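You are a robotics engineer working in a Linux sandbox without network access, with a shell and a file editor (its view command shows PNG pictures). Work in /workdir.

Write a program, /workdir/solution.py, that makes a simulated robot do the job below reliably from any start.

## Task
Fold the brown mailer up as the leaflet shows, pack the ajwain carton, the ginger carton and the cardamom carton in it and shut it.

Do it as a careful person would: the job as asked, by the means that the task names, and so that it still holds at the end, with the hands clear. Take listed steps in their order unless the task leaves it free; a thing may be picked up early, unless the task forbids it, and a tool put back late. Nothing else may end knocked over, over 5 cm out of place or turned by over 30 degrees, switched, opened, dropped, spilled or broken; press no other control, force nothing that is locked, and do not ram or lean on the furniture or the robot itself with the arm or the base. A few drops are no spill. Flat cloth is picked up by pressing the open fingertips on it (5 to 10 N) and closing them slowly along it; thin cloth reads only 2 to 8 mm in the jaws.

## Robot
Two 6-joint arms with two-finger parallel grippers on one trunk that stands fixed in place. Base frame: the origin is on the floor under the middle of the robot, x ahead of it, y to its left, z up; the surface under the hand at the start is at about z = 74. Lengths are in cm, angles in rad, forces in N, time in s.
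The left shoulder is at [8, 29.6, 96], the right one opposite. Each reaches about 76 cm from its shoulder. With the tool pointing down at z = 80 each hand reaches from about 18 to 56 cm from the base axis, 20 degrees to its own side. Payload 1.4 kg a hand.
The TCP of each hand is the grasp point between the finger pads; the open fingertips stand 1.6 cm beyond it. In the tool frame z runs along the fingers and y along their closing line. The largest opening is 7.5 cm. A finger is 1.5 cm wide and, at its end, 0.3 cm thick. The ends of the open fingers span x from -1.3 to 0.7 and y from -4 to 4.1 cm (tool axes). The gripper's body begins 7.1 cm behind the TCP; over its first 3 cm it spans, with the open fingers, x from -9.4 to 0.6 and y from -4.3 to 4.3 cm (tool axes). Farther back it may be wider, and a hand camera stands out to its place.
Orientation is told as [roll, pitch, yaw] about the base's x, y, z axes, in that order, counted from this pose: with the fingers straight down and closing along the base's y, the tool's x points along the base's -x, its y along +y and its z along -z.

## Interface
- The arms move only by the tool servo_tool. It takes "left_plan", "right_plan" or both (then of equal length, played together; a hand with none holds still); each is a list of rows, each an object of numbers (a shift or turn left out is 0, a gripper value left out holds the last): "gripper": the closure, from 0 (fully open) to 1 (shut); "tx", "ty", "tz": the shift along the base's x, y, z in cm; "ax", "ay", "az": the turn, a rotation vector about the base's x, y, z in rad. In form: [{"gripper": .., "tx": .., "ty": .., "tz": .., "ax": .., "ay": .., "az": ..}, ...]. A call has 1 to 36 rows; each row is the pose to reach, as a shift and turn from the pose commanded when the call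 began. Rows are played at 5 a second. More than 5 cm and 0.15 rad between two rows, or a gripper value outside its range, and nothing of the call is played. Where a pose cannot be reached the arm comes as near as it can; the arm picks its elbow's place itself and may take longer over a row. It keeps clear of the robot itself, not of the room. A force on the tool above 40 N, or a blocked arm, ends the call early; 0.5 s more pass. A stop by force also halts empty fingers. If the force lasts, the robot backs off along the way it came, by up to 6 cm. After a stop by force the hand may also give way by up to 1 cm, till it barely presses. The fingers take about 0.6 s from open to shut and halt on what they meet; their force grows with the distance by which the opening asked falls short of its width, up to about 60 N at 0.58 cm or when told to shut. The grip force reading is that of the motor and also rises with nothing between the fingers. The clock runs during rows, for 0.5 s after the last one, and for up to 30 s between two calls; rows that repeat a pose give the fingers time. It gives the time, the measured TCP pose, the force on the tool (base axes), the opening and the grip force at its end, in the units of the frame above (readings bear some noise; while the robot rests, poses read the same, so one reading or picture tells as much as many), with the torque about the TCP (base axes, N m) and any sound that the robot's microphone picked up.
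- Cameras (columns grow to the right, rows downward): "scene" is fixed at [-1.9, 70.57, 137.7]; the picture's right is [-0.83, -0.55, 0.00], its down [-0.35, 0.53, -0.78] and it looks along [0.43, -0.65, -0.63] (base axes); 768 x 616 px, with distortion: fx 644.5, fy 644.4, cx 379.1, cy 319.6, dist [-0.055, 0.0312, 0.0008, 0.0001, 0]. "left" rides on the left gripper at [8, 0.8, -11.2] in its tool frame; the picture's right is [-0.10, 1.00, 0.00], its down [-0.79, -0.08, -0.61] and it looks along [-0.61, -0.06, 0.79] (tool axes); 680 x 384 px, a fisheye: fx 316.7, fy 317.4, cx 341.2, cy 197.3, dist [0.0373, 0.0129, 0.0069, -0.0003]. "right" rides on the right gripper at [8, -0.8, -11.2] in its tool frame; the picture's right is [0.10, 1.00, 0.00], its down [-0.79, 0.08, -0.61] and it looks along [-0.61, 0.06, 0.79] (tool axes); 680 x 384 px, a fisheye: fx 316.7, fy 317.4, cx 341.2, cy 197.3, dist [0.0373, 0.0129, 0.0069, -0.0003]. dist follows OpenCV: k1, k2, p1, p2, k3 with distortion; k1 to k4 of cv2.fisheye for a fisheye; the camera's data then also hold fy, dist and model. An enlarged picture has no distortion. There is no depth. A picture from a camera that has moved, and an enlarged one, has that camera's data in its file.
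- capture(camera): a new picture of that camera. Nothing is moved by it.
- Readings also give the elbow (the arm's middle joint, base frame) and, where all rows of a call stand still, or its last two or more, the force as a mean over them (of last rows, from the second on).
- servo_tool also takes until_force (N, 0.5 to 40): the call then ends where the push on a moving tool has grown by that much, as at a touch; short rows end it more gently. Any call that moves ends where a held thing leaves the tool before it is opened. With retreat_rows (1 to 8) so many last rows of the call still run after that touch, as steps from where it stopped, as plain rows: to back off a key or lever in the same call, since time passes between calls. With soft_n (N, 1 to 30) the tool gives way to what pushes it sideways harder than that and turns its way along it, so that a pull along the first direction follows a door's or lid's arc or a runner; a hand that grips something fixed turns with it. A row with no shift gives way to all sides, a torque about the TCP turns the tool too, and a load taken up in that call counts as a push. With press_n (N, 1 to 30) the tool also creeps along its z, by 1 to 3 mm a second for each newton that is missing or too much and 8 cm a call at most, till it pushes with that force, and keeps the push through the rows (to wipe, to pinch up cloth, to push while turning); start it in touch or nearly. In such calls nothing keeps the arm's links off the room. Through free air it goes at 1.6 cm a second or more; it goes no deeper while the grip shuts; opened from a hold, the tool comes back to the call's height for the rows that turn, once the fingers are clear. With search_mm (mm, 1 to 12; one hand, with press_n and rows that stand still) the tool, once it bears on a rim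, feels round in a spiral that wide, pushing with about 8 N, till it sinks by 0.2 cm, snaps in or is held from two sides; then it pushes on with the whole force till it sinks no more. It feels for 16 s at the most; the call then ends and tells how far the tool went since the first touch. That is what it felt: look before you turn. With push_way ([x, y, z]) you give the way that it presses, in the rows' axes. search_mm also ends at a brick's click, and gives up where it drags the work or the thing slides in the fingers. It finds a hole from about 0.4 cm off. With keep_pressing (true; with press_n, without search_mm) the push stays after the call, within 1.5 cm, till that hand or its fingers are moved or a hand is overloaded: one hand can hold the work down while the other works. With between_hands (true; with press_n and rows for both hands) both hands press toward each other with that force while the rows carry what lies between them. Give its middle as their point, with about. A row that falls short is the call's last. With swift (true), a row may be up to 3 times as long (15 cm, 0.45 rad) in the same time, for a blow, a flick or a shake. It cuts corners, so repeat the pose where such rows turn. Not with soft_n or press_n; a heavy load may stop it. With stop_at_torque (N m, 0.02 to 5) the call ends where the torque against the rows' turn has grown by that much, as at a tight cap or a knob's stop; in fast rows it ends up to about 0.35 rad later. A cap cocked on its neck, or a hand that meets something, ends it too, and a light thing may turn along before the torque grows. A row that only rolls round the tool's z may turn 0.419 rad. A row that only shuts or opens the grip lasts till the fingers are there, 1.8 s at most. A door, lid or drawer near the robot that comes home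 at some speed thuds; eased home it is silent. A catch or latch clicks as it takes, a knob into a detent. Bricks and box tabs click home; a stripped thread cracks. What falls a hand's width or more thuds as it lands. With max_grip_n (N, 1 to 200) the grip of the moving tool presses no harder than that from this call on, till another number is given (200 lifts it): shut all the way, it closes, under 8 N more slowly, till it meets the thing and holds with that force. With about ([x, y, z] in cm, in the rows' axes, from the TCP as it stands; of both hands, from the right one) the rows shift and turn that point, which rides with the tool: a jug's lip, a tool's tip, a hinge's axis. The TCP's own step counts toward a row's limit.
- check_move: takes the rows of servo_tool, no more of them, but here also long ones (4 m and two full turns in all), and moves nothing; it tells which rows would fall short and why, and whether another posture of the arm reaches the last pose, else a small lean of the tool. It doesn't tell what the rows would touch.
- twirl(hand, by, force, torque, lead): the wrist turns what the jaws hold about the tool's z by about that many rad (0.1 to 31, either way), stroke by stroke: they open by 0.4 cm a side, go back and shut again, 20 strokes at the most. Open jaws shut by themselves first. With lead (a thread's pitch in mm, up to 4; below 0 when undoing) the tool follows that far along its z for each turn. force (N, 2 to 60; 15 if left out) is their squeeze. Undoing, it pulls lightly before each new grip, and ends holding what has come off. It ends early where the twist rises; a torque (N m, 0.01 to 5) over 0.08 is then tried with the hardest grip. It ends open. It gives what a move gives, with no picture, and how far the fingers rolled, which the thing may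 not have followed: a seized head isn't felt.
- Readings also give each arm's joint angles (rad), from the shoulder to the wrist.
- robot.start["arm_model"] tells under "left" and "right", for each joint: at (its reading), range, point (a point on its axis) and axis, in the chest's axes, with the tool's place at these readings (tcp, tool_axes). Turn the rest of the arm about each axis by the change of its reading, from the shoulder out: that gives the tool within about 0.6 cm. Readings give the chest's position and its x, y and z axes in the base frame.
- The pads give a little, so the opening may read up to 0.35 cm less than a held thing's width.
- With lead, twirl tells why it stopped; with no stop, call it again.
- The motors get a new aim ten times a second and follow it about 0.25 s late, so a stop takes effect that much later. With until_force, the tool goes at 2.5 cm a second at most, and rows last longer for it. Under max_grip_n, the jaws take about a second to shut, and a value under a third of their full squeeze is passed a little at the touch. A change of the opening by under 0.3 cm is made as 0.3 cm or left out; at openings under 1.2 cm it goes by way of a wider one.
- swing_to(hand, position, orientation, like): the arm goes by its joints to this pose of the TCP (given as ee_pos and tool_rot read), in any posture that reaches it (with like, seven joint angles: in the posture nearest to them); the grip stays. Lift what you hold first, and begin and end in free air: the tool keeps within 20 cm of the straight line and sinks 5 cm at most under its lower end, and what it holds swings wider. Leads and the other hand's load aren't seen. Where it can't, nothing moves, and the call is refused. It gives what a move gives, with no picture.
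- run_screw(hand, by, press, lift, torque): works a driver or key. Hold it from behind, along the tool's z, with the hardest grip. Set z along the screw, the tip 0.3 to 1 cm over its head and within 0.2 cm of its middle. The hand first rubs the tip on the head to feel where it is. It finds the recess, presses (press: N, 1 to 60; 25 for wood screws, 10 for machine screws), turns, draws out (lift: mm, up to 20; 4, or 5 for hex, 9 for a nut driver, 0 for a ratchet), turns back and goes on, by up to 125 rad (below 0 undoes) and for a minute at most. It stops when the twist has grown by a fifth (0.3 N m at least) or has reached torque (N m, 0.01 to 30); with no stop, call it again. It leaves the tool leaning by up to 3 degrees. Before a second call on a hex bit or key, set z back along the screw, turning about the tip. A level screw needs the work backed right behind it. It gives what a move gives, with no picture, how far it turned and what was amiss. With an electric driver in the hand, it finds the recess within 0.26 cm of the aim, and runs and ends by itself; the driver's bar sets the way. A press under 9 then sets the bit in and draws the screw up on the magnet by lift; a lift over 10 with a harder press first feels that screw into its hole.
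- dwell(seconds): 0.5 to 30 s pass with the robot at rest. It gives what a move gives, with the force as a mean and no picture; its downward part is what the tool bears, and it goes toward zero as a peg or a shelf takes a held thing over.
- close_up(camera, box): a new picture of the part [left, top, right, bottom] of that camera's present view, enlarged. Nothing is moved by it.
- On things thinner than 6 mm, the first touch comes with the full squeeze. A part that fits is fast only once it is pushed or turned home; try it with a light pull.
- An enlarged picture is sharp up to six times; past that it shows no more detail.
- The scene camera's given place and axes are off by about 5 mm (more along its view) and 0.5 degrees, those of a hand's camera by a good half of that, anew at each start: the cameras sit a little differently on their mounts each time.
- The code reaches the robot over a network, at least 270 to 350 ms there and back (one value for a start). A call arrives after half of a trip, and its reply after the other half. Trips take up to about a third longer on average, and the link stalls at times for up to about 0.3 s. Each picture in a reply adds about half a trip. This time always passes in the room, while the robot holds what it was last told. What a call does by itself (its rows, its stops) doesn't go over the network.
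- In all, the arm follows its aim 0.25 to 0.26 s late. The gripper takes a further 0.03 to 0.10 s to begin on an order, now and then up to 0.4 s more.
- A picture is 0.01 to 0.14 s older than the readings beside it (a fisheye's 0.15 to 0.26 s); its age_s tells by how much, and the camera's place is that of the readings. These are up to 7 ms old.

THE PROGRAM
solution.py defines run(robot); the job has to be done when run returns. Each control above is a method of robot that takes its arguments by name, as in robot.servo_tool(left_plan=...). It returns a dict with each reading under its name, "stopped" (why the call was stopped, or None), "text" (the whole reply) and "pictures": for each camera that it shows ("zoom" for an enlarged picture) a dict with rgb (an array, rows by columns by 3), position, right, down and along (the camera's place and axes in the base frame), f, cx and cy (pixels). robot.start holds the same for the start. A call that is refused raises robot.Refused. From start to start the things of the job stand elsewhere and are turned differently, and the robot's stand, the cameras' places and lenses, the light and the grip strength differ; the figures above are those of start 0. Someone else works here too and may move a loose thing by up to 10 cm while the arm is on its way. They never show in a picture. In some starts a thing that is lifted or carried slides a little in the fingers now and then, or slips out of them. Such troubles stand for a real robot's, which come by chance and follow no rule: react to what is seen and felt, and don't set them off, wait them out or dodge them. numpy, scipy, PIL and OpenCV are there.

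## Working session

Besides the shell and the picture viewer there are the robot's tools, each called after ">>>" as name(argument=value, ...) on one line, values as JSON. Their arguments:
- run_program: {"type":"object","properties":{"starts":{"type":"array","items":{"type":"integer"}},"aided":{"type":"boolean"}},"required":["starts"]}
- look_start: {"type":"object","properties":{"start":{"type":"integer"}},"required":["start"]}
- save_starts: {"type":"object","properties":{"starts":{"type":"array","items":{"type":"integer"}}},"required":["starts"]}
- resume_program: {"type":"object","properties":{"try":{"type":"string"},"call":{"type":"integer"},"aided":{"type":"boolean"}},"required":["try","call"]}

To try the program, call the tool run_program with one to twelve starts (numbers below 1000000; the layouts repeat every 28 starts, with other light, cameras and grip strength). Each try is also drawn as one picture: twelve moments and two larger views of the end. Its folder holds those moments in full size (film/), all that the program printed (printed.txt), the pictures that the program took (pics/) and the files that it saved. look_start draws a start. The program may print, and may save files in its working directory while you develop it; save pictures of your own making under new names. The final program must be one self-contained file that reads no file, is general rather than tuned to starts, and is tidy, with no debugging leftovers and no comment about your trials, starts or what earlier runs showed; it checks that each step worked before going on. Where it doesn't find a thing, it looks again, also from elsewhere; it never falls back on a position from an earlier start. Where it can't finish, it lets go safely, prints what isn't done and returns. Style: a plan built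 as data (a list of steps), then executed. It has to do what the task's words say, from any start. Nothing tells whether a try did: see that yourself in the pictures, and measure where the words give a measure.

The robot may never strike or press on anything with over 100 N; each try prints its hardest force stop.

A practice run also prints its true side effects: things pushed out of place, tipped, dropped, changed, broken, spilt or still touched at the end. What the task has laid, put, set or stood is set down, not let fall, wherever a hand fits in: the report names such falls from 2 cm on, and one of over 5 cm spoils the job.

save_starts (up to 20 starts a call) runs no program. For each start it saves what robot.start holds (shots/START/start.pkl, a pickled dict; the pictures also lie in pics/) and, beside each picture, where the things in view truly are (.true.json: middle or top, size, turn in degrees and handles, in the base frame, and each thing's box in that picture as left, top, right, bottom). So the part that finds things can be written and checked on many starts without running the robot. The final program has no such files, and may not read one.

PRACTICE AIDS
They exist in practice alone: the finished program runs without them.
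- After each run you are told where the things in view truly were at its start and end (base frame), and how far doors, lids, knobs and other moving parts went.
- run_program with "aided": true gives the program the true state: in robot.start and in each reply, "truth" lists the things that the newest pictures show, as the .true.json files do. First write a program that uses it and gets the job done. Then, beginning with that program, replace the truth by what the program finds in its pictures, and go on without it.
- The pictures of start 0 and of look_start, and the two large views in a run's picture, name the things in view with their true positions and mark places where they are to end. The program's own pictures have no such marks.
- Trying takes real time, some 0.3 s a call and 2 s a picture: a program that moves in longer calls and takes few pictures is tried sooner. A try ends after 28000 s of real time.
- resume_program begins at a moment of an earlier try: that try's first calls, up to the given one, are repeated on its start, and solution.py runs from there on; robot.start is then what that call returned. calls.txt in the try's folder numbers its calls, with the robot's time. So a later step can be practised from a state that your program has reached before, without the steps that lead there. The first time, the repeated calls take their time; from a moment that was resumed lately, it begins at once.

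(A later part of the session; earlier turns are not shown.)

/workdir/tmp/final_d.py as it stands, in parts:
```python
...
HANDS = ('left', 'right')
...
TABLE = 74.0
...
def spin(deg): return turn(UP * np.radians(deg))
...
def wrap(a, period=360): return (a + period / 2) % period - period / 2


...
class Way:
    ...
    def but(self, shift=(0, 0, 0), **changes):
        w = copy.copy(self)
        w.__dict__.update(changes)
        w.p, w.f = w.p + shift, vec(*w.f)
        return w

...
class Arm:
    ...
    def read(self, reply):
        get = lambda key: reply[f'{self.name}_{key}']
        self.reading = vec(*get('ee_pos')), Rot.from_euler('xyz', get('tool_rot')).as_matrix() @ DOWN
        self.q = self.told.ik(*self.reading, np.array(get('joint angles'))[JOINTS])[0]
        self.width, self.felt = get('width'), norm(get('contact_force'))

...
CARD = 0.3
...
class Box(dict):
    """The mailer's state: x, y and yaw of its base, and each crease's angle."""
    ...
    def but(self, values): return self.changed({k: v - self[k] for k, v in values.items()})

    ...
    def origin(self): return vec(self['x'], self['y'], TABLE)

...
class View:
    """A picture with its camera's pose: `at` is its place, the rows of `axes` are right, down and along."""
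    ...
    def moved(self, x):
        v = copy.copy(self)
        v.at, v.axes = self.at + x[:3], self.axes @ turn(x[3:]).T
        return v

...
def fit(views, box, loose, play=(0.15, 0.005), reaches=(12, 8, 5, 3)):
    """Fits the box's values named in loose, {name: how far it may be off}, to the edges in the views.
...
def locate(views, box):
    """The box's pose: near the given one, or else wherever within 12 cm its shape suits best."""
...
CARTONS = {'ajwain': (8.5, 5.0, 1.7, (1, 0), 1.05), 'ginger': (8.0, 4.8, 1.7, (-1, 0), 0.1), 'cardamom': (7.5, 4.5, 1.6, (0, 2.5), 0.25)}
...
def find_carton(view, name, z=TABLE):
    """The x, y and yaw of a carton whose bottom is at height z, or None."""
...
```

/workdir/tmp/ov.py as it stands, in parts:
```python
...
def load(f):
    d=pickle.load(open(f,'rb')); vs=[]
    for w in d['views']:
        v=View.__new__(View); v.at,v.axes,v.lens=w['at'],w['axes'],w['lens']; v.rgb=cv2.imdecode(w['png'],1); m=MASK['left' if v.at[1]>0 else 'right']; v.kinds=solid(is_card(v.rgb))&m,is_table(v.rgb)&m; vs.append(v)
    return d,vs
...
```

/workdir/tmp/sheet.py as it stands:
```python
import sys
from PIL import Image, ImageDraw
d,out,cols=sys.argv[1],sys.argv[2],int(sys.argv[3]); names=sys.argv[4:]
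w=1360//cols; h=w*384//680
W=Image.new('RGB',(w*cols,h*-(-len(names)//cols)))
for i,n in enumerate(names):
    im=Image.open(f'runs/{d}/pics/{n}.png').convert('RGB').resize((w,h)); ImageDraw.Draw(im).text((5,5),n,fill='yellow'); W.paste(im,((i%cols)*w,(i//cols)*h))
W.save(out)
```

```bash
cd /workdir; cat tmp/inbox.py; cat tmp/bk.py | head -40; cat runs/123_start225/pics/560_right.json | head -c 900; grep -h "askew\|ajw(\|gin(" runs/10[0-9]_start*/log.txt runs/11*_start*/log.txt 2>/dev/null | tail -60 | cut -c1-170
```

```text
import sys,glob,re; sys.path.insert(0,'tmp')
from ov import *
E=[]
for d in sorted(glob.glob('runs/10[0134]_*')):
    L=open(d+'/log.txt').read().split('\n'); step=None; T={}; todo=[]
    for i,l in enumerate(L):
        m=re.match(r'\[(\d+)\] (.*)',l)
        if m: step=m[2]
        for n,s in re.findall(r'(ajw|gin|car)\(([^)]*)\)',l): T[n]=[float(x) for x in s.split()[0].split(',')]
        m=re.match(r'\s+look(\d+)',l)
        if m and step and ('cardamom' in step and 'pack' in step or 'push the' in step):
            t=dict(T)
            for n,s in re.findall(r'(ajw|gin|car)\(([^)]*)\)',L[i+1]): t[n]=[float(x) for x in s.split()[0].split(',')]
            todo.append((int(m[1]),t))
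    for k,t in todo[:2]:
        dd,vs=load(f'{d}/look{k:02d}.pkl'); b=assess(vs,mk(dd['box']).but(dd['expected']),list(dd['expected'])); R=spin(b['yaw'])
        sh=fit(vs,b,{},play=(0.4,0.01),reaches=(5,3))[1]
        o=f'{d[5:]} {k} n{len(vs)}'
        for name in ('ajwain','ginger','cardamom'):
            if name[:3] not in t: continue
            o+=f' | {name[:3]} {t[name[:3]][0]}'
            for j,(v,s) in enumerate(zip(vs,sh)):
                r=[find_carton(w,name,TABLE+CARD) for w in (v,v.moved(s))]
                if r[0] is None or r[1] is None: continue
                e=[((p[:2]-b.origin[:2])@R[:2,:2])[0]-t[name[:3]][0] for p in r]
                o+=f' v{j}:{e[0]:.2f}/{e[1]:.2f},{wrap(r[1][2]-b["yaw"]-90,180)-t[name[:3]][3]:.0f}'
        print(o,flush=True)
import glob,re,pickle
for r in sorted(glob.glob('runs/1[01]*')+glob.glob('runs/09[5-9]*')):
    try: L=open(r+'/log.txt').read()
    except: continue
    out=[]
    for st in (7,8,9):
        m=re.search(r'\[%d\].*?(?=\n\[|\Z)'%st,L,re.S)
        if not m: continue
        for l in re.findall(r'look(\d+) (.*)',m[0]):
            out.append(f'[{st}] '+' '.join(re.findall(r'(?:B|F|Lid):\S+',l[1])))
    if any(len(o)>4 for o in out): print(r[5:],*out)
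{"position": [36.11, -29.55, 115.2], "right": [-0.9895, 0.0595, -0.1317], "down": [-0.0615, 0.6512, 0.7564], "along": [0.1308, 0.7566, -0.6407], "f": 316.7, "cx": 341.2, "cy": 197.3, "fy": 317.4, "dist": [0.0373, 0.0129, 0.0069, -0.0003], "model": "fisheye", "age_s": 0.19}  put ajw(3.4,0.3,1.5,-1 tilt8) |l 3.6,-1.3,1.2 P0,0,-1
  end M-0.2,0.0 y0 ajw(3.5,0.3,1.1,0)
  put gin(-3.3,0.1,1.5,0 tilt9) |l -3.5,-1.1,1.3 P0,0,-1
  end gin(-3.5,0.2,1.1,-1)
  parted ajw(5.5,0.4,1.1,1) gin(-5.5,0.4,1.1,-2) |r -0.2,1.3,1.0 P0,-0,0
  end M-0.2,-0.1 y0 ajw(5.7,0.4,1.1,2) car(0.1,0.2,1.1,0)
  ajwain at 5.82,0.42 askew 1
  put ajw(5.5,0.5,1.1,2)
  ajwain at 5.58,0.44 askew 1
  ginger at 5.37,0.31 askew 3
  put ajw(2.8,-0.3,1.5,-1 tilt8) |l 3.3,-1.4,1.0 e-0.4,-0.4,-0.2 P0,0,-1
  end M0,0.2 y1 ajw(3.2,-0.1,1.1,0)
  put gin(-3.4,-0.2,1.5,-1 tilt9) |l -3.6,-1.1,1.1 P0,0,-1
  end M0,0.3 y1 gin(-3.5,-0.2,1.1,-2)
  parted M0.2,0.4 y1 ajw(5.5,0,1.1,3) gin(-5.6,-0.1,1.1,-1) |r -0.1,1.2,1.0 P-0,-0,0
  ajwain at 5.57,0.07 askew 5
  put ajw(4.9,0.2,1.1,2)
  ajwain at 4.99,0.29 askew 2
  ginger at 5.45,-0.15 askew 1
  put ajw(3.4,0.1,1.5,0 tilt7) |l 3.5,-1.4,1.0 P0,1,-2
  end M-0.1,-0.1 y0 ajw(3.4,0.1,1.1,0)
  put gin(-3.5,0.1,1.5,0 tilt9) |l -3.6,-1.3,1.2 P-0,0,-1
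  end M0.0,-0.1 y0 gin(-3.7,0.1,1.1,-1)
  parted M0.0,0.0 y0 ajw(5.5,0.1,1.1,2) gin(-5.6,0.1,1.1,-1) |r -0.1,1.3,1.1 P0,-1,1
  end M0,0 y0 ajw(5.7,0.1,1.1,4) gin(-5.8,0.2,1.1,-2) car(0,0.2,1.1,1)
  ajwain at 5.65,0.17 askew 4
  put M0.0,0.0 y0 B=89 ajw(5.4,0.1,1.1,3)
  ajwain at 5.31,0.06 askew 3
  ginger at 5.64,0.12 askew 3
  put ajw(3.4,0.1,1.5,0 tilt8) |l 3.4,-1.4,1.3 P1,1,-2
  end M-0.2,0.0 y-0 ajw(3.5,0.1,1.1,0)
  put gin(-3.6,-0.1,1.6,0 tilt10) |l -3.8,-1.4,1.1 P0,1,-2
  end M-0.2,0.0 y0 ajw(3.4,0.1,1.1,0) gin(-3.8,-0.1,1.1,-1)
  parted M0.0,0.0 y0 ajw(5.3,0.1,1.1,0) gin(-5.8,0.0,1.1,0) |r -0.3,1.3,1.0 P0,-0,0
  end M-0.2,-0.1 y0 ajw(5.5,0.1,1.1,1)
  ajwain at 5.50,0.08 askew 0
  ginger at 5.70,-0.05 askew 0
  put ajw(3.4,-0.1,1.5,0 tilt7) |l 3.3,-1.2,1.0 e-0.4,-0.4,-0.1 P0,0,-1
  end M-0.1,0.0 y1 ajw(3.7,-0.1,1.1,1)
  put gin(-3.7,-0.3,1.5,0 tilt9) |l -3.8,-1.4,1.1 P-0,0,-1
  end gin(-3.7,-0.3,1.1,0)
  parted M-0.2,0.4 y1 Lid=-10 ajw(5.5,0,1.1,1) gin(-5.4,-0.4,1.1,1) |r -0.3,1.3,1.1 P0,-0,-0
  end M-0.1,-0.2 y1 ajw(5.6,0.1,1.1,1) car(0.2,0,1.1,0)
  ajwain at 5.63,0.08 askew 2
  ginger at 5.37,-0.49 askew 0
  put ajw(3.1,0,1.5,0 tilt7) |l 3.5,-1.4,1.1 e-0.4,-0.4,-0.1 P0,0,-1
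  end M-0.1,-0.1 y0 ajw(3.3,0.1,1.1,1)
  put gin(-3.7,-0.1,1.5,0 tilt10) |l -3.7,-1.4,1.1 P-0,-0,-0
  end M-0.1,0.0 y0 gin(-3.9,-0.1,1.1,0)
  parted M0.0,0.0 y0 B=89 ajw(5.3,0.1,1.1,1) gin(-5.8,0.0,1.1,0) |r -0.2,1.3,1.0 P-0,-0,-0
  end M-0.1,-0.1 y1 ajw(5.3,0.1,1.1,2) car(-0.1,-0.3,1.1,0)
  ajwain at 5.17,0.10 askew 1
  ginger at 5.55,-0.05 askew 0
  put ajw(3.2,0.5,1.5,0 tilt7) |l 3.4,-1.4,1.0 P1,1,-2
  end M0,-0.1 y0 ajw(3.3,0.5,1.1,0)
  put gin(-3.5,0.1,1.5,0 tilt9) |l -3.7,-1.3,1.1 P0,0,-1
  end M0.0,-0.1 y0 gin(-3.6,0.1,1.1,0)
  parted M-0.1,-0.1 y0 ajw(5.6,0.7,1.1,3) gin(-5.4,0.3,1.1,-1) |r -0.1,1.3,0.9 P0,-0,0
  ajwain at 5.53,0.63 askew 3
  ginger at 5.31,0.26 askew 2
```

```bash
cd /workdir; cat tmp/ov.py | head -40; cat > tmp/m225.py <<'EOF'
import sys,json,glob; sys.path.insert(0,'tmp')
ns={}; exec(open('tmp/final_d.py').read(),ns); globals().update(ns)
from PIL import Image
def view(d,n):
    p=json.load(open(f'{d}/pics/{n}.json')); p['rgb']=np.array(Image.open(f'{d}/pics/{n}.png').convert('RGB')); v=View(p)
    return v
d='runs/123_start225'
import os
names=sorted(os.path.basename(f)[:-4] for f in glob.glob(d+'/pics/5[2-9]*.png'))
print(names)
shape={'front':89,'back':89,'lid':-14}
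for h in HANDS: shape.update({f'{h} outer':90,f'{h} top':90,f'{h} inner':90,f'{h} front ear':90,f'{h} back ear':90})
for n in names:
    v=view(d,n)
    b=Box(40,2,-92).but(shape)
    b=locate([v],b)
    b,sh,e,_=fit([v],b,dict(x=1,y=1,yaw=2,lid=8),play=(1.0,0.04),reaches=(20,12,8,5,3))
    R=spin(b['yaw']); o=f"{n} {b['x']:.1f},{b['y']:.1f},{b['yaw']:.0f} lid{b['lid']:.0f} n{e[0].found.sum()}"
    for name in CARTONS:
        p=find_carton(v.moved(sh[0]),name,TABLE+CARD)
        if p is not None:
            q=(p[:2]-b.origin[:2])@R[:2,:2]; o+=f' {name[:3]}({q[0]:.2f},{q[1]:.2f},{wrap(p[2]-b["yaw"]-90,180):.0f})'
    print(o,flush=True)
EOF
python3 tmp/m225.py; sed -n 470,520p runs/123_start225/calls.txt | awk '{printf "%s:%s:%s ", $1,$2,substr($4,1,2)}'
```

```text
# ov.py run look[,look] : overlay of estimate (red) and truth (green)
import sys,pickle,glob
exec(''.join(open(f'/workdir/src/{f}.py').read() for f in('base','model','vision')))
import os
MASK={}
_st=pickle.load(open('/workdir/shots/0/start.pkl','rb'))
for _h in HANDS:
    _a=Arm(_h,_st); _v=View(_st['pictures'][_h]); _p,_R=_a.reading
    MASK[_h]=cv2.fillPoly(np.zeros(_v.rgb.shape[:2],'u1'),[_v.pixel(JAWS@_R.T+_p).astype('i4')],1)==0
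    if os.environ.get('NOMASK'): MASK[_h][:]=True
def load(f):
    d=pickle.load(open(f,'rb')); vs=[]
    for w in d['views']:
        v=View.__new__(View); v.at,v.axes,v.lens=w['at'],w['axes'],w['lens']; v.rgb=cv2.imdecode(w['png'],1); m=MASK['left' if v.at[1]>0 else 'right']; v.kinds=solid(is_card(v.rgb))&m,is_table(v.rgb)&m; vs.append(v)
    return d,vs
def mk(d): b=Box(); b.update(d); return b
if __name__=='__main__':
  rows=[]
  for n in sys.argv[2].split(','):
    d,vs=load(glob.glob(f'runs/{sys.argv[1]}*/look{int(n):02d}.pkl')[0]); row=[]
    for v in vs:
        im=(255*(v.rgb[...,::-1]/255.)**0.75).astype('u1').copy()
        if d['true']:
            c,_=cv2.findContours(silhouette(v,mk(d['true'])).astype('u1'),0,1); cv2.drawContours(im,c,-1,(0,255,0),1)
        row.append(im)
    rows.append(np.hstack(row))
  cv2.imwrite('tmp/a.jpg',np.vstack(rows))
['528_left', '529_right', '531_left', '532_right', '534_left', '535_right', '551_left', '552_right', '554_left', '555_right', '559_left', '560_right', '562_left', '563_right', '579_left', '580_right', '582_left', '583_right', '599_left']
528_left 39.9,0.5,-92 lid-13 n143 ajw(5.33,0.20,-1) car(-0.28,0.39,-1)
529_right 41.2,-0.3,-96 lid-11 n150 ajw(-7.14,0.50,2) gin(-5.81,0.01,-1) car(-0.14,0.39,-1)
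531_left 40.0,0.4,-93 lid-13 n208 ajw(5.30,0.32,-1) car(-0.28,0.44,-1)
532_right 40.7,-0.5,-96 lid-13 n205 gin(-5.79,-0.05,1) car(-0.13,0.38,-0)
534_left 40.0,0.6,-92 lid-11 n155 ajw(5.32,0.19,-1) car(-0.29,0.38,-1)
535_right 41.3,-0.5,-96 lid-11 n152 gin(-5.79,-0.04,-1) car(-0.11,0.41,-1)
551_left 37.9,1.6,-91 lid1 n200 ajw(4.88,0.32,2) car(-0.62,0.17,2)
552_right 40.4,-0.6,-95 lid3 n206 gin(-6.12,-0.54,4) car(-0.56,0.23,3)
554_left 39.1,1.1,-90 lid-1 n149 ajw(4.90,0.13,1) car(-0.65,0.05,1)
555_right 40.3,-0.1,-96 lid-3 n139 gin(-6.07,-0.91,2) car(-0.50,-0.03,2)
559_left 38.2,1.6,-91 lid2 n201 ajw(4.90,0.35,0) car(-0.62,0.17,2)
560_right 40.3,-0.4,-94 lid3 n210 ajw(4.88,0.35,2) gin(-6.11,-0.54,4) car(-0.58,0.24,4)
562_left 39.1,1.1,-90 lid-1 n149 ajw(4.90,0.18,1) car(-0.63,0.10,3)
563_right 40.2,-0.0,-96 lid-3 n156 gin(-6.06,-0.91,2) car(-0.54,-0.04,2)
579_left 37.6,1.4,-91 lid-4 n201 ajw(4.94,0.25,-1)
580_right 39.9,-0.6,-95 lid-2 n185 ajw(4.91,0.41,2) gin(-6.16,-0.51,4) car(-0.57,0.23,3)
582_left 38.9,1.0,-91 lid-6 n149 car(-0.71,0.01,3)
583_right 39.9,-0.1,-96 lid-8 n148 gin(-6.14,-0.82,2) car(-0.50,0.02,3)
599_left 38.8,1.4,-92 lid-4 n175 ajw(4.94,0.30,1)
470:1026.7:se 471:1028.0:se 472:1030.6:se 473:1034.3:se 474:1034.7:ca 475:1035.3:ca 476:1037.9:se 477:1038.3:ca 478:1038.8:ca 479:1040.9:se 480:1041.2:ca 481:1041.8:ca 482:1050.3:se 483:1053.2:se 484:1055.1:se 485:1057.0:se 486:1058.8:se 487:1063.7:se 488:1065.6:se 489:1076.5:dw 490:1079.5:se 491:1083.9:se 492:1085.4:se 493:1086.7:se 494:1088.1:se 495:1091.8:se 496:1092.2:ca 497:1092.8:ca 498:1094.8:se 499:1095.2:ca 500:1095.7:ca 501:1099.7:se 502:1101.2:se 503:1103.1:se 504:1103.5:ca 505:1104.0:ca 506:1106.1:se 507:1106.4:ca 508:1107.0:ca 509:1115.8:se 510:1118.7:se 511:1121.0:se 512:1122.8:se 513:1124.7:se 514:1129.6:se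 515:1131.5:se 516:1142.3:dw 517:1145.3:se 518:1149.4:se 519:1150.9:se 520:1152.1:se 
```

```bash
cd /workdir; python3 tmp/sheet.py 123_start225 tmp/a.png 2 531_left 532_right 551_left 552_right 554_left 555_right 579_left 580_right; ls runs/123_start225/film; grep -h -A6 "lid wing call" runs/1[01]*_start*/log.txt | grep "creased\|TROUBLE\|STOP" | cut -c1-150 | head -70
```

```text
00_0s.png
01_46s.png
02_76s.png
03_127s.png
04_199s.png
05_317s.png
06_525s.png
07_653s.png
08_812s.png
09_1001s.png
10_1239s.png
11_1458s.png
  creased 2.27 M0.4,0.1 y-2 F=90 Lid=-12 lw=152 |l -4.7,5.3,13.6 e-0.5,0,-0.8 P1,-1,-0 |r 4.5,-5.9,5.1 e0.5,-0.2,-0.2 P-2,1,-3
  creased 2.34 M-0.5,0.0 y1 Lid=-13 rw=153 |r 4.5,5.4,13.8 e0.3,0.0,-0.5 P-2,1,-1
  creased 2.56 M0.4,0.0 y-1 F=90 lw=151 |l -4.6,5.2,13.9 e-0.3,0.1,-0.5 P2,1,-1
  creased 2.56 M-0.6,-0.2 y3 Lid=-15 rw=149 |r 4.7,5.2,13.8 e0.4,0.1,-0.6 P-2,0,-0
  creased 2.58 M0.2,-0.2 y-2 lw=153 |l -4.6,5.1,13.9 e-0.3,0.0,-0.5 P1,0,-0
  creased 2.52 M-0.6,0.1 y1 Lid=-14 rw=150 |l -4.3,-5.8,5.2 P1,0,-2 |r 4.8,5.2,14.0 e0.4,0.1,-0.4 P-2,1,-1
  creased 2.52 M0.2,0.1 y-1 F=90 Lid=-14 lw=153 |l -4.6,5.1,13.7 e-0.3,0.0,-0.7 P1,-0,-0 |r 4.1,-5.8,5.2 P-1,0,-1
  creased 2.6 M-0.2,0 y2 Lid=-15 rw=151 |r 4.8,5.1,13.9 e0.5,0,-0.5 P-2,-0,-1
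  creased 2.55 M0.5,-0.2 y-1 F=91 lw=150 |l -4.8,5.2,13.7 e-0.4,0.1,-0.7 P2,0,-0
  creased 2.55 M-0.6,-0.2 y1 Lid=-14 rw=150 |l -4.1,-5.8,5.1 P0,0,-0 |r 4.6,5.0,13.9 e0.3,-0.1,-0.5 P-1,-0,-0
  creased 2.52 M0.4,-0.3 y-2 F=90 Lid=-14 lw=151 |l -4.6,4.9,13.8 e-0.3,-0.2,-0.6 P0,-0,0
  creased 2.56 M-0.5,-0.2 y0 Lid=-13 rw=150 |l -4.2,-6.0,5.1 P0,0,-0 |r 4.6,5.1,13.8 e0.3,0,-0.6 P-0,-1,0
  creased 2.57 M0.1,0.1 y-1 lw=152 |l -4.7,5.1,13.9 e-0.4,0.1,-0.5 P1,-0,-0 |r 3.9,-5.9,5.2 P0,0,0
  creased 2.58 M-0.6,-0.1 y2 Lid=-14 rw=149 |r 4.8,4.9,13.8 e0.4,-0.2,-0.6 P-2,1,-1
  creased 2.52 M0.5,-0.4 y-1 F=90 Lid=-14 lw=152 |l -4.6,5.1,14.0 e-0.3,0,-0.4 P0,-1,-0 |r 4.1,-5.9,5.2 P-1,1,-2
  creased 2.52 M-0.3,-0.2 y1 Lid=-13 rw=152 |l -4.2,-5.9,5.2 P1,1,-2 |r 4.7,5.1,13.8 e0.4,0.0,-0.6 P-1,0,-0
  creased 2.62 M0.1,-0.1 y-2 F=90 lw=151 |l -4.7,5.1,13.9 e-0.4,0.1,-0.5 P1,-0,-0 |r 4.4,-5.9,5.2 e0.4,-0.2,-0.1 P-1,1,-2
  creased 2.51 M-0.7,-0.3 y0 Lid=-14 rw=150 |l -4.3,-6.1,5.1 e-0.3,-0.4,-0.2 P1,1,-1 |r 4.7,5.0,13.8 e0.4,-0.1,-0.6 P-2,1,-0
  creased 2.54 M0.1,-0.1 y-1 F=90 Lid=-14 lw=154 |l -4.6,5.1,13.9 e-0.3,0,-0.5 P1,0,-0
  creased 2.52 M-0.4,-0.3 y1 Lid=-15 rw=151 |l -4.2,-6.1,5.1 e-0.2,-0.4,-0.2 P0,1,-0 |r 4.7,5.0,14.0 e0.3,0,-0.4 P-2,0,-0
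  creased 2.52 M0.2,0.1 y-0 F=90 Lid=-13 lw=156 |l -4.5,5.1,13.9 e-0.2,0.1,-0.5 P1,-1,-0 |r 4.1,-5.8,5.2 P-0,0,0
  creased 2.55 M-0.4,-0.1 y1 Lid=-16 rw=152 |r 4.6,5.1,13.9 e0.3,0,-0.5 P-1,0,-1
  creased 2.57 M1.0,0 y-1 F=91 lw=146 |l -4.6,5.2,13.7 e-0.3,0.1,-0.7 P1,-1,-0
  creased 2.57 M-0.7,-0.3 y2 B=88 Lid=-15 rw=152 |l -4.4,-6.0,5.0 e-0.4,-0.3,-0.3 P1,1,-2 |r 4.4,5.0,14.0 e0.1,0,-0.4 P-2,2,-0
  creased 2.55 M0.2,0 y-1 Lid=-14 lw=152 |l -4.7,5.2,13.8 e-0.4,0.1,-0.6 P2,-0,-0
  creased 2.52 M-0.3,-0.1 y1 Lid=-15 rw=151 |r 4.6,5.0,14.0 e0.3,-0.1,-0.4 P-1,0,-1
  creased 2.64 M0.2,0.1 y-1 F=90 Lid=-13 lw=152 |l -4.7,5.1,13.8 e-0.4,0.0,-0.6 P1,0,-0 |r 4.1,-5.9,5.2 P-0,0,1
  creased 2.55 M-0.5,-0.1 y2 Lid=-13 rw=152 |r 4.6,4.9,13.9 e0.3,-0.1,-0.5 P-1,1,-0
  creased 2.52 M0.3,0.2 y-1 Lid=-15 lw=152 |l -4.7,5.3,13.9 e-0.3,0.2,-0.5 P1,-0,-0
  creased 2.66 M-0.6,0.2 y2 F=90 rw=150 |l -4.2,-5.7,5.3 P1,0,-2 |r 4.6,5.0,13.5 e0.3,-0.1,-0.9 P-0,-1,0
  creased 2.49 M1.8,-0.3 y-3 F=91 B=91 Lid=-0 lw=26 |l -5.0,6.0,13.8 e-0.7,0.9,-0.6 P2,-2,0 |r 4.9,-6.2,4.9 e0.9,-0.5,-0.4 P-3,1,-3
  creased 2.55 M-0.3,0 y1 B=89 Lid=-13 rw=153 |r 4.6,4.9,13.9 e0.3,-0.1,-0.5 P-1,0,-0
  creased 2.54 M0.2,-0.2 y-1 F=91 Lid=-15 lw=152 |l -4.8,5.0,13.8 e-0.4,0,-0.6 P1,-0,-0
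  creased 2.51 M-0.4,-0.1 y1 Lid=-15 rw=151 |r 4.7,5.1,14.0 e0.4,0.0,-0.4 P-2,1,-1
  creased 2.56 M0.8,0.0 y-2 F=91 Lid=-14 lw=147 |l -4.8,5.2,13.7 e-0.5,0.1,-0.7 P1,-1,-0 |r 4.7,-6.0,5.1 e0.7,-0.3,-0.2 P-2,1,-3
  creased 2.56 M-0.8,0.1 y1 Lid=-14 rw=147 |l -4.4,-5.9,5.2 e-0.4,-0.2,-0.1 P2,1,-3 |r 4.8,5.1,13.8 e0.4,0,-0.6 P-2,0,-0
  creased 2.52 M0.2,0.1 y-2 Lid=-13 lw=155 |l -4.7,5.1,13.8 e-0.3,0,-0.6 P1,0,-0 |r 4.1,-5.8,5.1 P0,-0,0
  creased 2.52 M-0.3,-0.1 y1 F=90 Lid=-13 rw=152 |l -4.1,-6.0,5.2 P0,0,-0 |r 4.7,4.8,13.8 e0.4,0.1,-0.6 P-2,1,-1
  creased 2.61 M0.3,0.1 y-1 F=90 Lid=-10 lw=156 |l -4.5,5.0,13.7 e-0.2,-0.1,-0.7 P0,-0,1
  creased 2.58 M-0.4,0.1 y1 rw=150 |r 4.8,4.4,13.8 e0.5,0.2,-0.4 P-2,0,-1
  creased 2.56 M0.7,-0.1 y-3 F=91 lw=147 |l -4.9,5.2,13.8 e-0.6,0.2,-0.6 P2,0,-0 |r 4.5,-5.9,5.0 e0.5,-0.2,-0.3 P-1,0,-0
  creased 2.65 M0,0 y-0 rw=153 |l -4.0,-6.0,5.1 P-0,0,0 |r 4.7,4.7,13.8 e0.3,0.0,-0.6 P-2,0,-1
  creased 2.64 M0.1,-0.1 y-1 lw=153 |l -4.8,4.9,13.8 e-0.4,-0.2,-0.6 P2,1,-0 |r 4.0,-5.8,5.2 P0,-0,0
  creased 2.54 M-0.2,-0.2 y1 Lid=-11 rw=157 |r 4.6,4.8,13.7 e0.3,0,-0.6 P-2,1,-0
  creased 2.57 M0.2,0.0 y-2 lw=151 |l -4.8,5.1,13.6 e-0.5,0.0,-0.8 P2,0,0 |r 4.1,-5.8,5.1 P-1,1,-1
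  creased 2.65 M-0.4,-0.2 y0 rw=151 |l -4.2,-6.0,5.1 P0,0,0 |r 4.6,4.7,13.9 e0.3,-0.1,-0.5 P-1,0,-0
  creased 2.57 M0.3,0.1 y-1 lw=150 |l -4.7,5.1,13.8 e-0.4,0.1,-0.6 P1,-0,-0
  creased 2.57 M-0.3,0 y0 Lid=-14 rw=151 |l -4.0,-5.9,5.2 P-0,0,0 |r 4.7,4.8,13.8 e0.4,0.0,-0.6 P-1,-0,-0
  creased 2.56 M0.5,0.0 y-1 F=91 lw=151 |l -4.7,5.3,13.9 e-0.4,0.2,-0.5 P2,1,-1
  creased 2.56 M-0.2,-0.2 y1 Lid=-14 rw=153 |l -4.1,-6.1,5.1 e-0.1,-0.4,-0.2 P0,1,-0 |r 4.6,4.7,13.7 e0.3,0,-0.7 P-1,0,-0
  creased 2.57 M1.9,-0.4 y-3 F=91 B=91 Lid=-0 lw=27 |l -5.1,6.0,13.7 e-0.8,0.9,-0.7 P2,-2,0 |r 5.2,-6.3,5.0 e1.2,-0.6,-0.3 P-3,1,-3
TROUBLE the left wing stands at 31 degrees
  creased 2.51 M-0.3,-0.1 y-0 Lid=-11 rw=153 |l -4.1,-5.8,5.2 P0,0,-1 |r 4.7,4.6,13.8 e0.4,0.1,-0.5 P-3,1,-1
  creased 2.54 M0.2,0.0 y-0 Lid=-12 lw=152 |l -4.8,4.8,13.7 e-0.5,0.1,-0.6 P3,1,-1
  creased 2.54 M-0.3,-0.3 y1 Lid=-9 rw=154 |l -4.1,-5.9,5.1 P0,0,-0 |r 4.8,4.3,13.8 e0.4,-0.2,-0.6 P-2,1,-0
  creased 2.55 M0.4,-0.1 y-1 F=91 lw=152 |l -4.6,5.2,13.9 e-0.3,0.1,-0.5 P1,-1,-0 |r 4.3,-5.9,5.0 P-1,0,-0
  creased 2.52 M-0.1,-0.3 y1 Lid=-13 rw=154 |l -4.2,-6.1,5.1 e-0.2,-0.4,-0.2 P1,1,-0 |r 4.7,4.6,13.8 e0.4,-0.1,-0.5 P-2,0,-1
  creased 2.52 M0.6,-0.2 y-2 F=91 Lid=-16 lw=150 |l -4.7,5.0,13.9 e-0.4,-0.1,-0.5 P2,1,-1
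  creased 2.55 M-0.1,-0.1 y0 rw=153 |l -4.1,-6.1,5.2 e-0.1,-0.4,-0.1 P0,1,-0 |r 4.6,4.8,13.9 e0.3,0.1,-0.4 P-2,1,-0
  creased 2.55 M0.1,-0.2 y-0 F=91 Lid=-9 lw=152 |l -4.7,4.3,13.7 e-0.4,0.0,-0.6 P2,1,-1 |r 4.2,-6.1,5.0 e0.2,-0.4,-0.3 P-0,1,-0
  creased 2.55 M-0.3,0.0 y1 Lid=-8 rw=150 |r 4.8,4.2,13.8 e0.4,0.1,-0.4 P-3,1,-1
  creased 2.58 M0.2,0.2 y-1 Lid=-14 lw=153 |l -4.7,5.1,13.7 e-0.3,0,-0.7 P0,-1,-0 |r 4.2,-5.9,5.2 P-0,0,-0
  creased 2.55 M-0.3,-0.1 y1 Lid=-13 rw=153 |l -4.2,-5.8,5.2 P1,0,-1 |r 4.4,4.6,13.9 e0.1,-0.1,-0.5 P0,0,0
  creased 2.55 M0.4,-0.6 y1 F=91 B=91 Lid=-1 lw=18 |l -4.9,5.8,13.7 e-0.5,0.6,-0.7 P1,-1,0 |r 4.5,-6.4,5.1 e0.5,-0.7,-0.2 P-1,1,-2
TROUBLE the left wing stands at 19 degrees
  creased 2.55 M-0.1,-0.2 y1 Lid=-10 rw=152 |l -4.2,-6.0,5.0 P0,0,-0 |r 4.7,4.3,13.6 e0.4,-0.1,-0.7 P-2,0,-0
  creased 2.57 M0.4,-0.1 y-2 F=90 Lid=-16 lw=150 |l -4.7,5.1,13.7 e-0.4,0.0,-0.7 P1,0,-0 |r 4.3,-5.9,5.2 P-1,1,-2
  creased 2.54 M-0.4,-0.1 y1 rw=152 |l -4.2,-5.9,5.2 P1,0,-0 |r 4.7,4.8,14.0 e0.3,0.1,-0.4 P-1,-0,-0
  creased 2.56 M0.3,0 y-1 F=91 lw=151 |l -4.8,4.9,13.8 e-0.4,0,-0.6 P2,0,-1 |r 4.1,-5.8,5.1 P-0,0,-0
  creased 2.55 M-0.2,-0.2 y0 Lid=-13 rw=152 |l -4.3,-6.1,5.1 e-0.3,-0.4,-0.2 P1,1,-1 |r 4.6,4.6,13.8 e0.3,-0.1,-0.5 P-3,2,-1
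```

View /workdir/tmp/a.png

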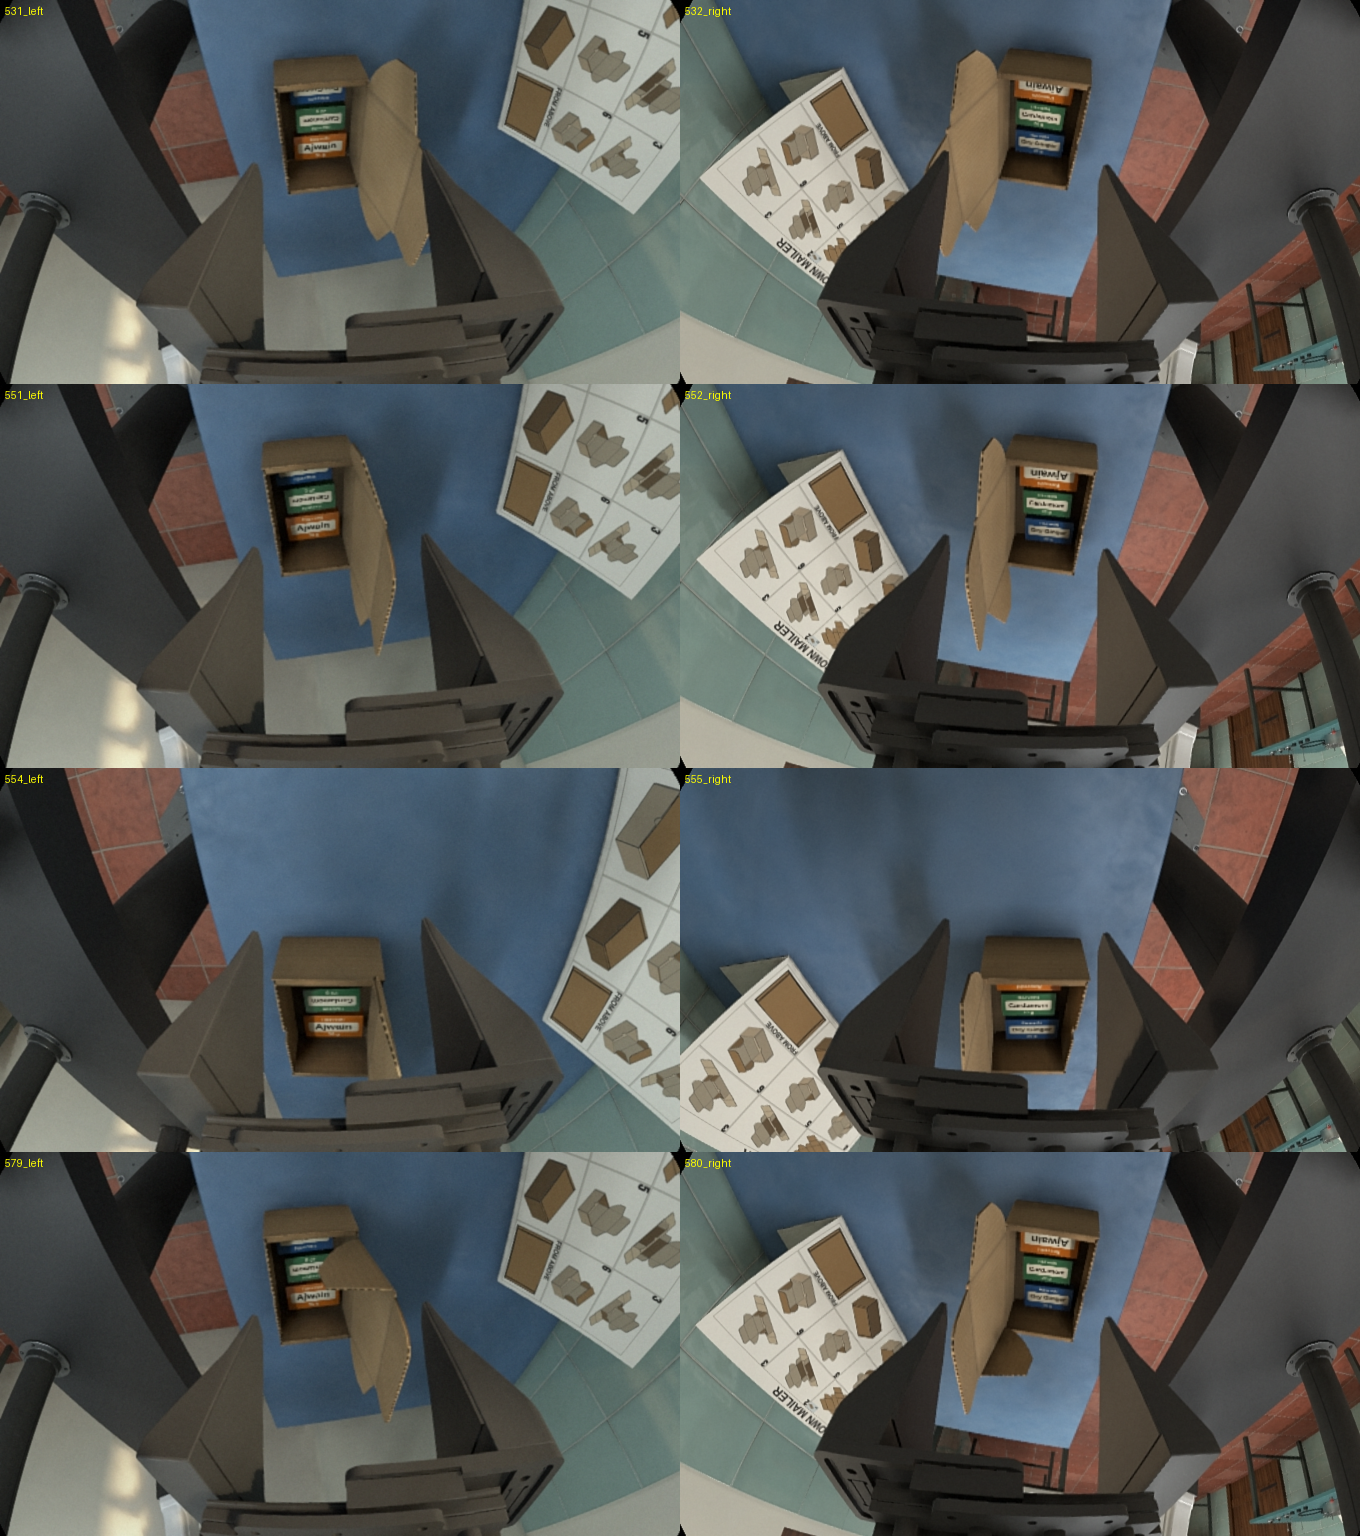

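```bash
cd /workdir; for f in runs/1[01]*_start*/log.txt; do if grep -q "creased.* lw=[0-9][0-9] " $f; then echo == $f; grep -n -B7 -A9 "creased.* lw=[0-9][0-9] " $f | cut -c1-160 | grep -v TEXT; fi; done; cat runs/123_start226/calls.txt | awk '{printf "%s:%s:%s ", $1,$2,substr($4,1,2)}'; ls runs/123_start226/pics/*.png | xargs -n1 basename | tr '\n' ' '
```

```text
== runs/103_start63/log.txt
246-  lies at ginger [np.float64(-5.798657373508553)] -5.798657373508553
247-  put M0,-0.1 y-0 |l -5.4,-0.3,2.3 P-0,0,-4
248-  put M0.1,0 y1 Lid=-16 ajw(5.5,0.5,1.1,2) gin(-5.8,0.9,1.1,-5) car(-0.1,0.4,1.1,1) |l -5.3,-0.4,2.4 e-0.8,-0.1,0.2 P3,0,-5
249-  put |l -22.1,-4.5,11.0 P0,-0,0
250-  end
251-[25] fold the left lid wing call 583 t=1234
252-  squeezed 0.26 M0,-0.1 y-0 |l -19.7,1.4,15.1 P-0,-0,1 |r 4.0,-5.7,5.2 P-0,0,-0
253:  creased 2.49 M1.8,-0.3 y-3 F=91 B=91 Lid=-0 lw=26 |l -5.0,6.0,13.8 e-0.7,0.9,-0.6 P2,-2,0 |r 4.9,-6.2,4.9 e0.9,-0.5,-0.4 P-3,1,-3
254-  look30 39.4,-1.5,-92 leak14.9 err 0.0,-0.2,0.3 Lid:-14/-6 lbe:84/90 lw:93/27 rbe:85/90
255-  end M-0.2,0 y-0 Lid=-6
256-[26] fold the right lid wing call 598 t=1280
257-  squeezed 0.35 M-0.2,0 y1 |l -3.9,-5.8,5.4 P-0,0,1 |r 19.8,1.5,15.0 P-0,1,-0
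258-  creased 2.55 M-0.3,0 y1 B=89 Lid=-13 rw=153 |r 4.6,4.9,13.9 e0.3,-0.1,-0.5 P-1,0,-0
259-  look31 38.9,-1.2,-92 leak7.6 err -0.5,0.0,-0.3 lbe:84/90 lw:95/27 rbe:85/90 rw:95/91
260-  end M0.0,0.5 y0 Lid=-11 rw=91
261-[27] fold the tuck flap call 613 t=1329
262-  squeezed 0.31 M-0.1,0.1 y1 F=90 |l -4.0,-5.9,5.1 P-1,-0,2
== runs/105_start63/log.txt
1-[23] fold the left lid wing call 583 t=1234
2-  squeezed 0.26 M0.1,0.1 y1 |l -19.8,1.3,14.9 e-0.1,-0.2,-0.4 P0,-0,0 |r 4.0,-5.7,5.2 P0,-0,1
3:  creased 2.57 M1.9,-0.4 y-3 F=91 B=91 Lid=-0 lw=27 |l -5.1,6.0,13.7 e-0.8,0.9,-0.7 P2,-2,0 |r 5.2,-6.3,5.0 e1.2,-0.6,-0.3 P-3,1,-3
4-  look30 39.2,-1.5,-92 leak7.2 err -0.1,-0.2,-0.9 lbe:84/90 lw:31/27 rbe:85/90
5-TROUBLE the left wing stands at 31 degrees
6-  fail M-0.2,0.1 y1 Lid=-6 ajw(5.5,0.6,1.1,2) gin(-5.8,0.8,1.1,-4)
7-  look31 39.2,-1.4,-92 leak7.1 err -0.1,-0.2,-0.9 lbe:84/90 lw:32/27 rbe:85/90
8-  squeezed 0.24 M-0.1,-0.1 y-0 |l -19.7,0.2,14.1 e0.0,-0.1,-0.4 P-0,-0,1 |r 3.9,-5.8,5.2 P1,-0,1
9-  creased 2.53 Lid=-9 lw=154 |l -4.7,4.1,13.9 e-0.4,0.1,-0.3 P2,-0,-0 |r 3.9,-5.8,5.2 P1,-0,1
10-  look32 39.1,-1.6,-93 leak5.6 err -0.1,-0.2,-0.9 lbe:84/90 rbe:85/90
11-  end M-0.2,0.1 y1 B=90 Lid=-10 lw=88
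12-[24] fold the right lid wing call 629 t=1350
== runs/117_start219/log.txt
186-  ajwain at 5.54,0.62 askew 4
187-  end
188-[24] keep the ginger carton off the left wall call 445 t=948
189-  ginger at 5.44,0.64 askew 1
190-  end
191-[25] fold the left lid wing call 445 t=948
192-  squeezed 0.26 M0,-0.1 y1 |l -19.7,1.7,15.1 P-0,0,0 |r 4.1,-5.8,5.1 P0,-0,0
193:  creased 2.55 M0.4,-0.6 y1 F=91 B=91 Lid=-1 lw=18 |l -4.9,5.8,13.7 e-0.5,0.6,-0.7 P1,-1,0 |r 4.5,-6.4,5.1 e0.5,-0.7,-0.2 P-1,1,-2
194-  look23 40.2,0.3,-89 leak5.3 err -0.1,-0.1,-0.1 rbe:83/90
195-TROUBLE the left wing stands at 19 degrees
196-  fail M-0.1,0.1 y0 Lid=-6 lw=16 ajw(5.4,0.6,1.1,6) gin(-5.7,0.1,1.1,0) car(-0.1,0.1,1.1,3)
197-  look24 40.1,0.3,-89 leak4.6 err -0.1,-0.1,-0.1 rbe:83/90
198-  squeezed 0.26 M-0.1,0.0 y0 |l -19.7,0.2,14.1 e0,0,-0.4 P-0,-0,1 |r 4.0,-5.9,5.1 P1,-0,1
199-  creased 2.55 M0.0,-0.1 y0 F=90 Lid=-7 lw=155 |l -4.6,4.1,13.8 e-0.3,0.2,-0.4 P1,0,-1
200-  look25 40.0,0.2,-89 leak4.1 err -0.1,0,-0.3 rbe:83/90
201-  end M0,0.1 y0 B=90 Lid=-9 lw=92
202-[26] fold the right lid wing call 491 t=1065
1:2.6:se 2:3.0:ca 3:3.6:ca 4:4.3:ca 5:7.3:se 6:7.7:ca 7:10.0:se 8:10.4:ca 9:12.7:se 10:13.2:ca 11:16.3:se 12:16.8:ca 13:18.9:se 14:19.2:ca 15:22.1:se 16:22.5:ca 17:24.9:se 18:25.3:ca 19:28.4:se 20:31.5:se 21:31.9:ca 22:33.9:se 23:34.3:ca 24:37.2:se 25:37.6:ca 26:40.2:se 27:40.6:ca 28:43.9:se 29:44.4:ca 30:47.1:ch 31:49.5:se 32:50.0:ca 33:50.7:ch 34:53.8:se 35:54.2:ca 36:54.8:ca 37:56.0:ch 38:60.0:se 39:60.4:ca 40:61.3:ch 41:63.8:se 42:67.1:se 43:68.8:se 44:69.2:ch 45:72.1:se 46:72.6:ca 47:73.4:ch 48:76.1:se 49:76.5:ca 50:77.2:ch 51:79.8:se 52:83.0:se 53:84.7:se 54:85.1:ch 55:88.2:se 56:88.6:ca 57:89.5:ch 58:90.0:ch 59:92.7:se 60:93.1:ca 61:93.7:ca 62:94.4:ch 63:96.9:se 64:97.3:ca 65:98.1:ch 66:98.5:ch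 67:103.5:se 68:104.8:se 69:106.5:se 70:107.8:se 71:114.3:se 72:115.8:se 73:123.1:se 74:124.6:se 75:127.7:se 76:128.2:ca 77:128.8:ca 78:129.9:ch 79:133.9:se 80:134.4:ca 81:135.1:ch 82:137.3:se 83:137.7:ca 84:138.3:ca 85:139.0:ch 86:140.9:se 87:141.3:ca 88:142.1:ch 89:142.5:ch 90:144.8:se 91:146.1:se 92:147.9:se 93:149.1:se 94:151.9:se 95:153.5:se 96:157.6:se 97:159.2:se 98:162.3:se 99:162.7:ca 100:163.3:ca 101:164.4:ch 102:168.3:se 103:168.7:ca 104:169.5:ch 105:171.4:se 106:171.8:ca 107:172.3:ca 108:172.9:ch 109:175.1:se 110:175.5:ca 111:176.3:ch 112:176.8:ch 113:179.3:se 114:181.0:se 115:182.3:se 116:184.4:se 117:186.4:se 118:187.9:se 119:192.2:se 120:193.7:se 121:196.8:se 122:197.2:ca 123:197.7:ca 124:198.8:ch 125:202.8:se 126:203.2:ca 127:203.9:ch 128:205.8:se 129:206.3:ca 130:207.0:ca 131:207.7:ch 132:209.8:se 133:210.3:ca 134:211.1:ch 135:211.5:ch 136:214.0:se 137:215.4:se 138:217.0:se 139:218.3:se 140:222.2:se 141:223.7:se 142:227.8:se 143:229.4:se 000_left.png 000_right.png 000_scene.png 002_scene.png 003_left.png 004_right.png 006_left.png 009_left.png 011_left.png 014_left.png 016_left.png 019_left.png 021_left.png 025_right.png 028_right.png 030_right.png 033_right.png 035_scene.png 039_left.png 042_left.png 043_right.png 048_left.png 056_left.png 060_left.png 069_left.png 074_left.png 075_scene.png 078_left.png 093_left.png 094_right.png 098_left.png 102_left.png 103_scene.png 106_left.png 120_left.png 121_right.png 125_left.png 128_left.png 129_scene.png 132_left.png 146_left.png 147_right.png 151_left.png 154_left.png 155_scene.png 158_left.png 
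```

```bash
cd /workdir; python3 tmp/sheet.py 123_start226 tmp/a.png 2 039_left 048_left 056_left 060_left 069_left 074_left 078_left 098_left; python3 - <<'EOF'
import json,glob
for f in sorted(glob.glob('shots/*/pics/*scene.true.json'),key=lambda f:int(f.split('/')[1])):
    T=json.load(open(f)); T=T if isinstance(T,list) else T.get('things',T)
    print(f.split('/')[1], *[f"{t['name'][:3]}({t['centre'][0]:.0f},{t['centre'][1]:.0f},{t['yaw']:.0f})" for t in T if 'carton' in t['name'] or t['name']=='brown mailer'])
EOF
```

```text
0 bro(44,2,-68) ajw(26,30,24) gin(31,40,-130) car(35,-32,28)
1 bro(43,9,59) ajw(39,38,-61) gin(54,40,123) car(49,-19,157)
2 bro(45,12,-80) ajw(51,43,-30) gin(64,38,135) car(56,-38,-46)
3 bro(30,4,-116) ajw(25,31,170) gin(33,45,-22) car(33,-19,129)
4 bro(46,2,-133) ajw(41,31,73) gin(66,34,-157) car(33,-29,112)
5 bro(41,2,-111) ajw(35,28,58) gin(48,36,94) car(44,-29,-123)
6 bro(28,-7,-103) ajw(29,32,-86) gin(57,11,-139) car(26,-42,-148)
7 bro(31,-8,-69) ajw(25,24,-93) gin(47,31,-130) car(25,-35,-76)
8 bro(43,9,-155) ajw(39,32,-172) gin(27,26,-125) car(46,-37,-54)
9 bro(48,15,-170) ajw(34,38,-82) gin(52,40,172) car(52,-26,143)
10 bro(40,-4,-90) ajw(54,23,70) gin(53,43,-74) car(31,-36,-90)
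11 bro(37,6,-65) ajw(42,42,-5) gin(40,33,-4) car(37,-37,104)
12 bro(36,-17,-45) ajw(37,28,44) gin(51,23,-146) car(38,-43,104)
13 bro(36,8,134) ajw(34,38,-171) gin(50,32,-145) car(48,-34,0)
14 bro(36,-8,-61) ajw(32,27,167) gin(57,28,-66) car(42,-37,128)
15 bro(43,12,48) ajw(32,45,-98) gin(42,48,-37) car(44,-16,-113)
16 bro(46,-9,46) ajw(37,27,-123) gin(55,28,41) car(42,-46,-150)
17 bro(42,-2,-95) ajw(40,36,-95) gin(58,40,38) car(52,-38,-41)
18 bro(33,0,-112) ajw(57,19,146) gin(36,33,143) car(43,-29,168)
19 bro(42,3,-17) ajw(39,42,155) gin(58,37,127) car(42,-30,-180)
20 bro(43,3,80) ajw(27,44,95) gin(47,36,40) car(22,-18,54)
21 bro(44,-10,-24) ajw(23,13,24) gin(25,34,-61) car(22,-41,-121)
22 bro(40,2,-138) ajw(28,28,-50) gin(45,31,22) car(62,-30,51)
23 bro(44,-6,-81) ajw(53,18,136) gin(45,38,56) car(42,-42,-119)
24 bro(46,8,-48) ajw(44,50,76) gin(55,43,-143) car(48,-17,147)
25 bro(41,17,-145) ajw(27,42,64) gin(46,42,-140) car(31,-22,-80)
26 bro(44,14,97) ajw(31,45,-176) gin(50,44,136) car(46,-28,-74)
27 bro(41,-10,-107) ajw(38,19,-127) gin(43,34,73) car(44,-40,81)
```

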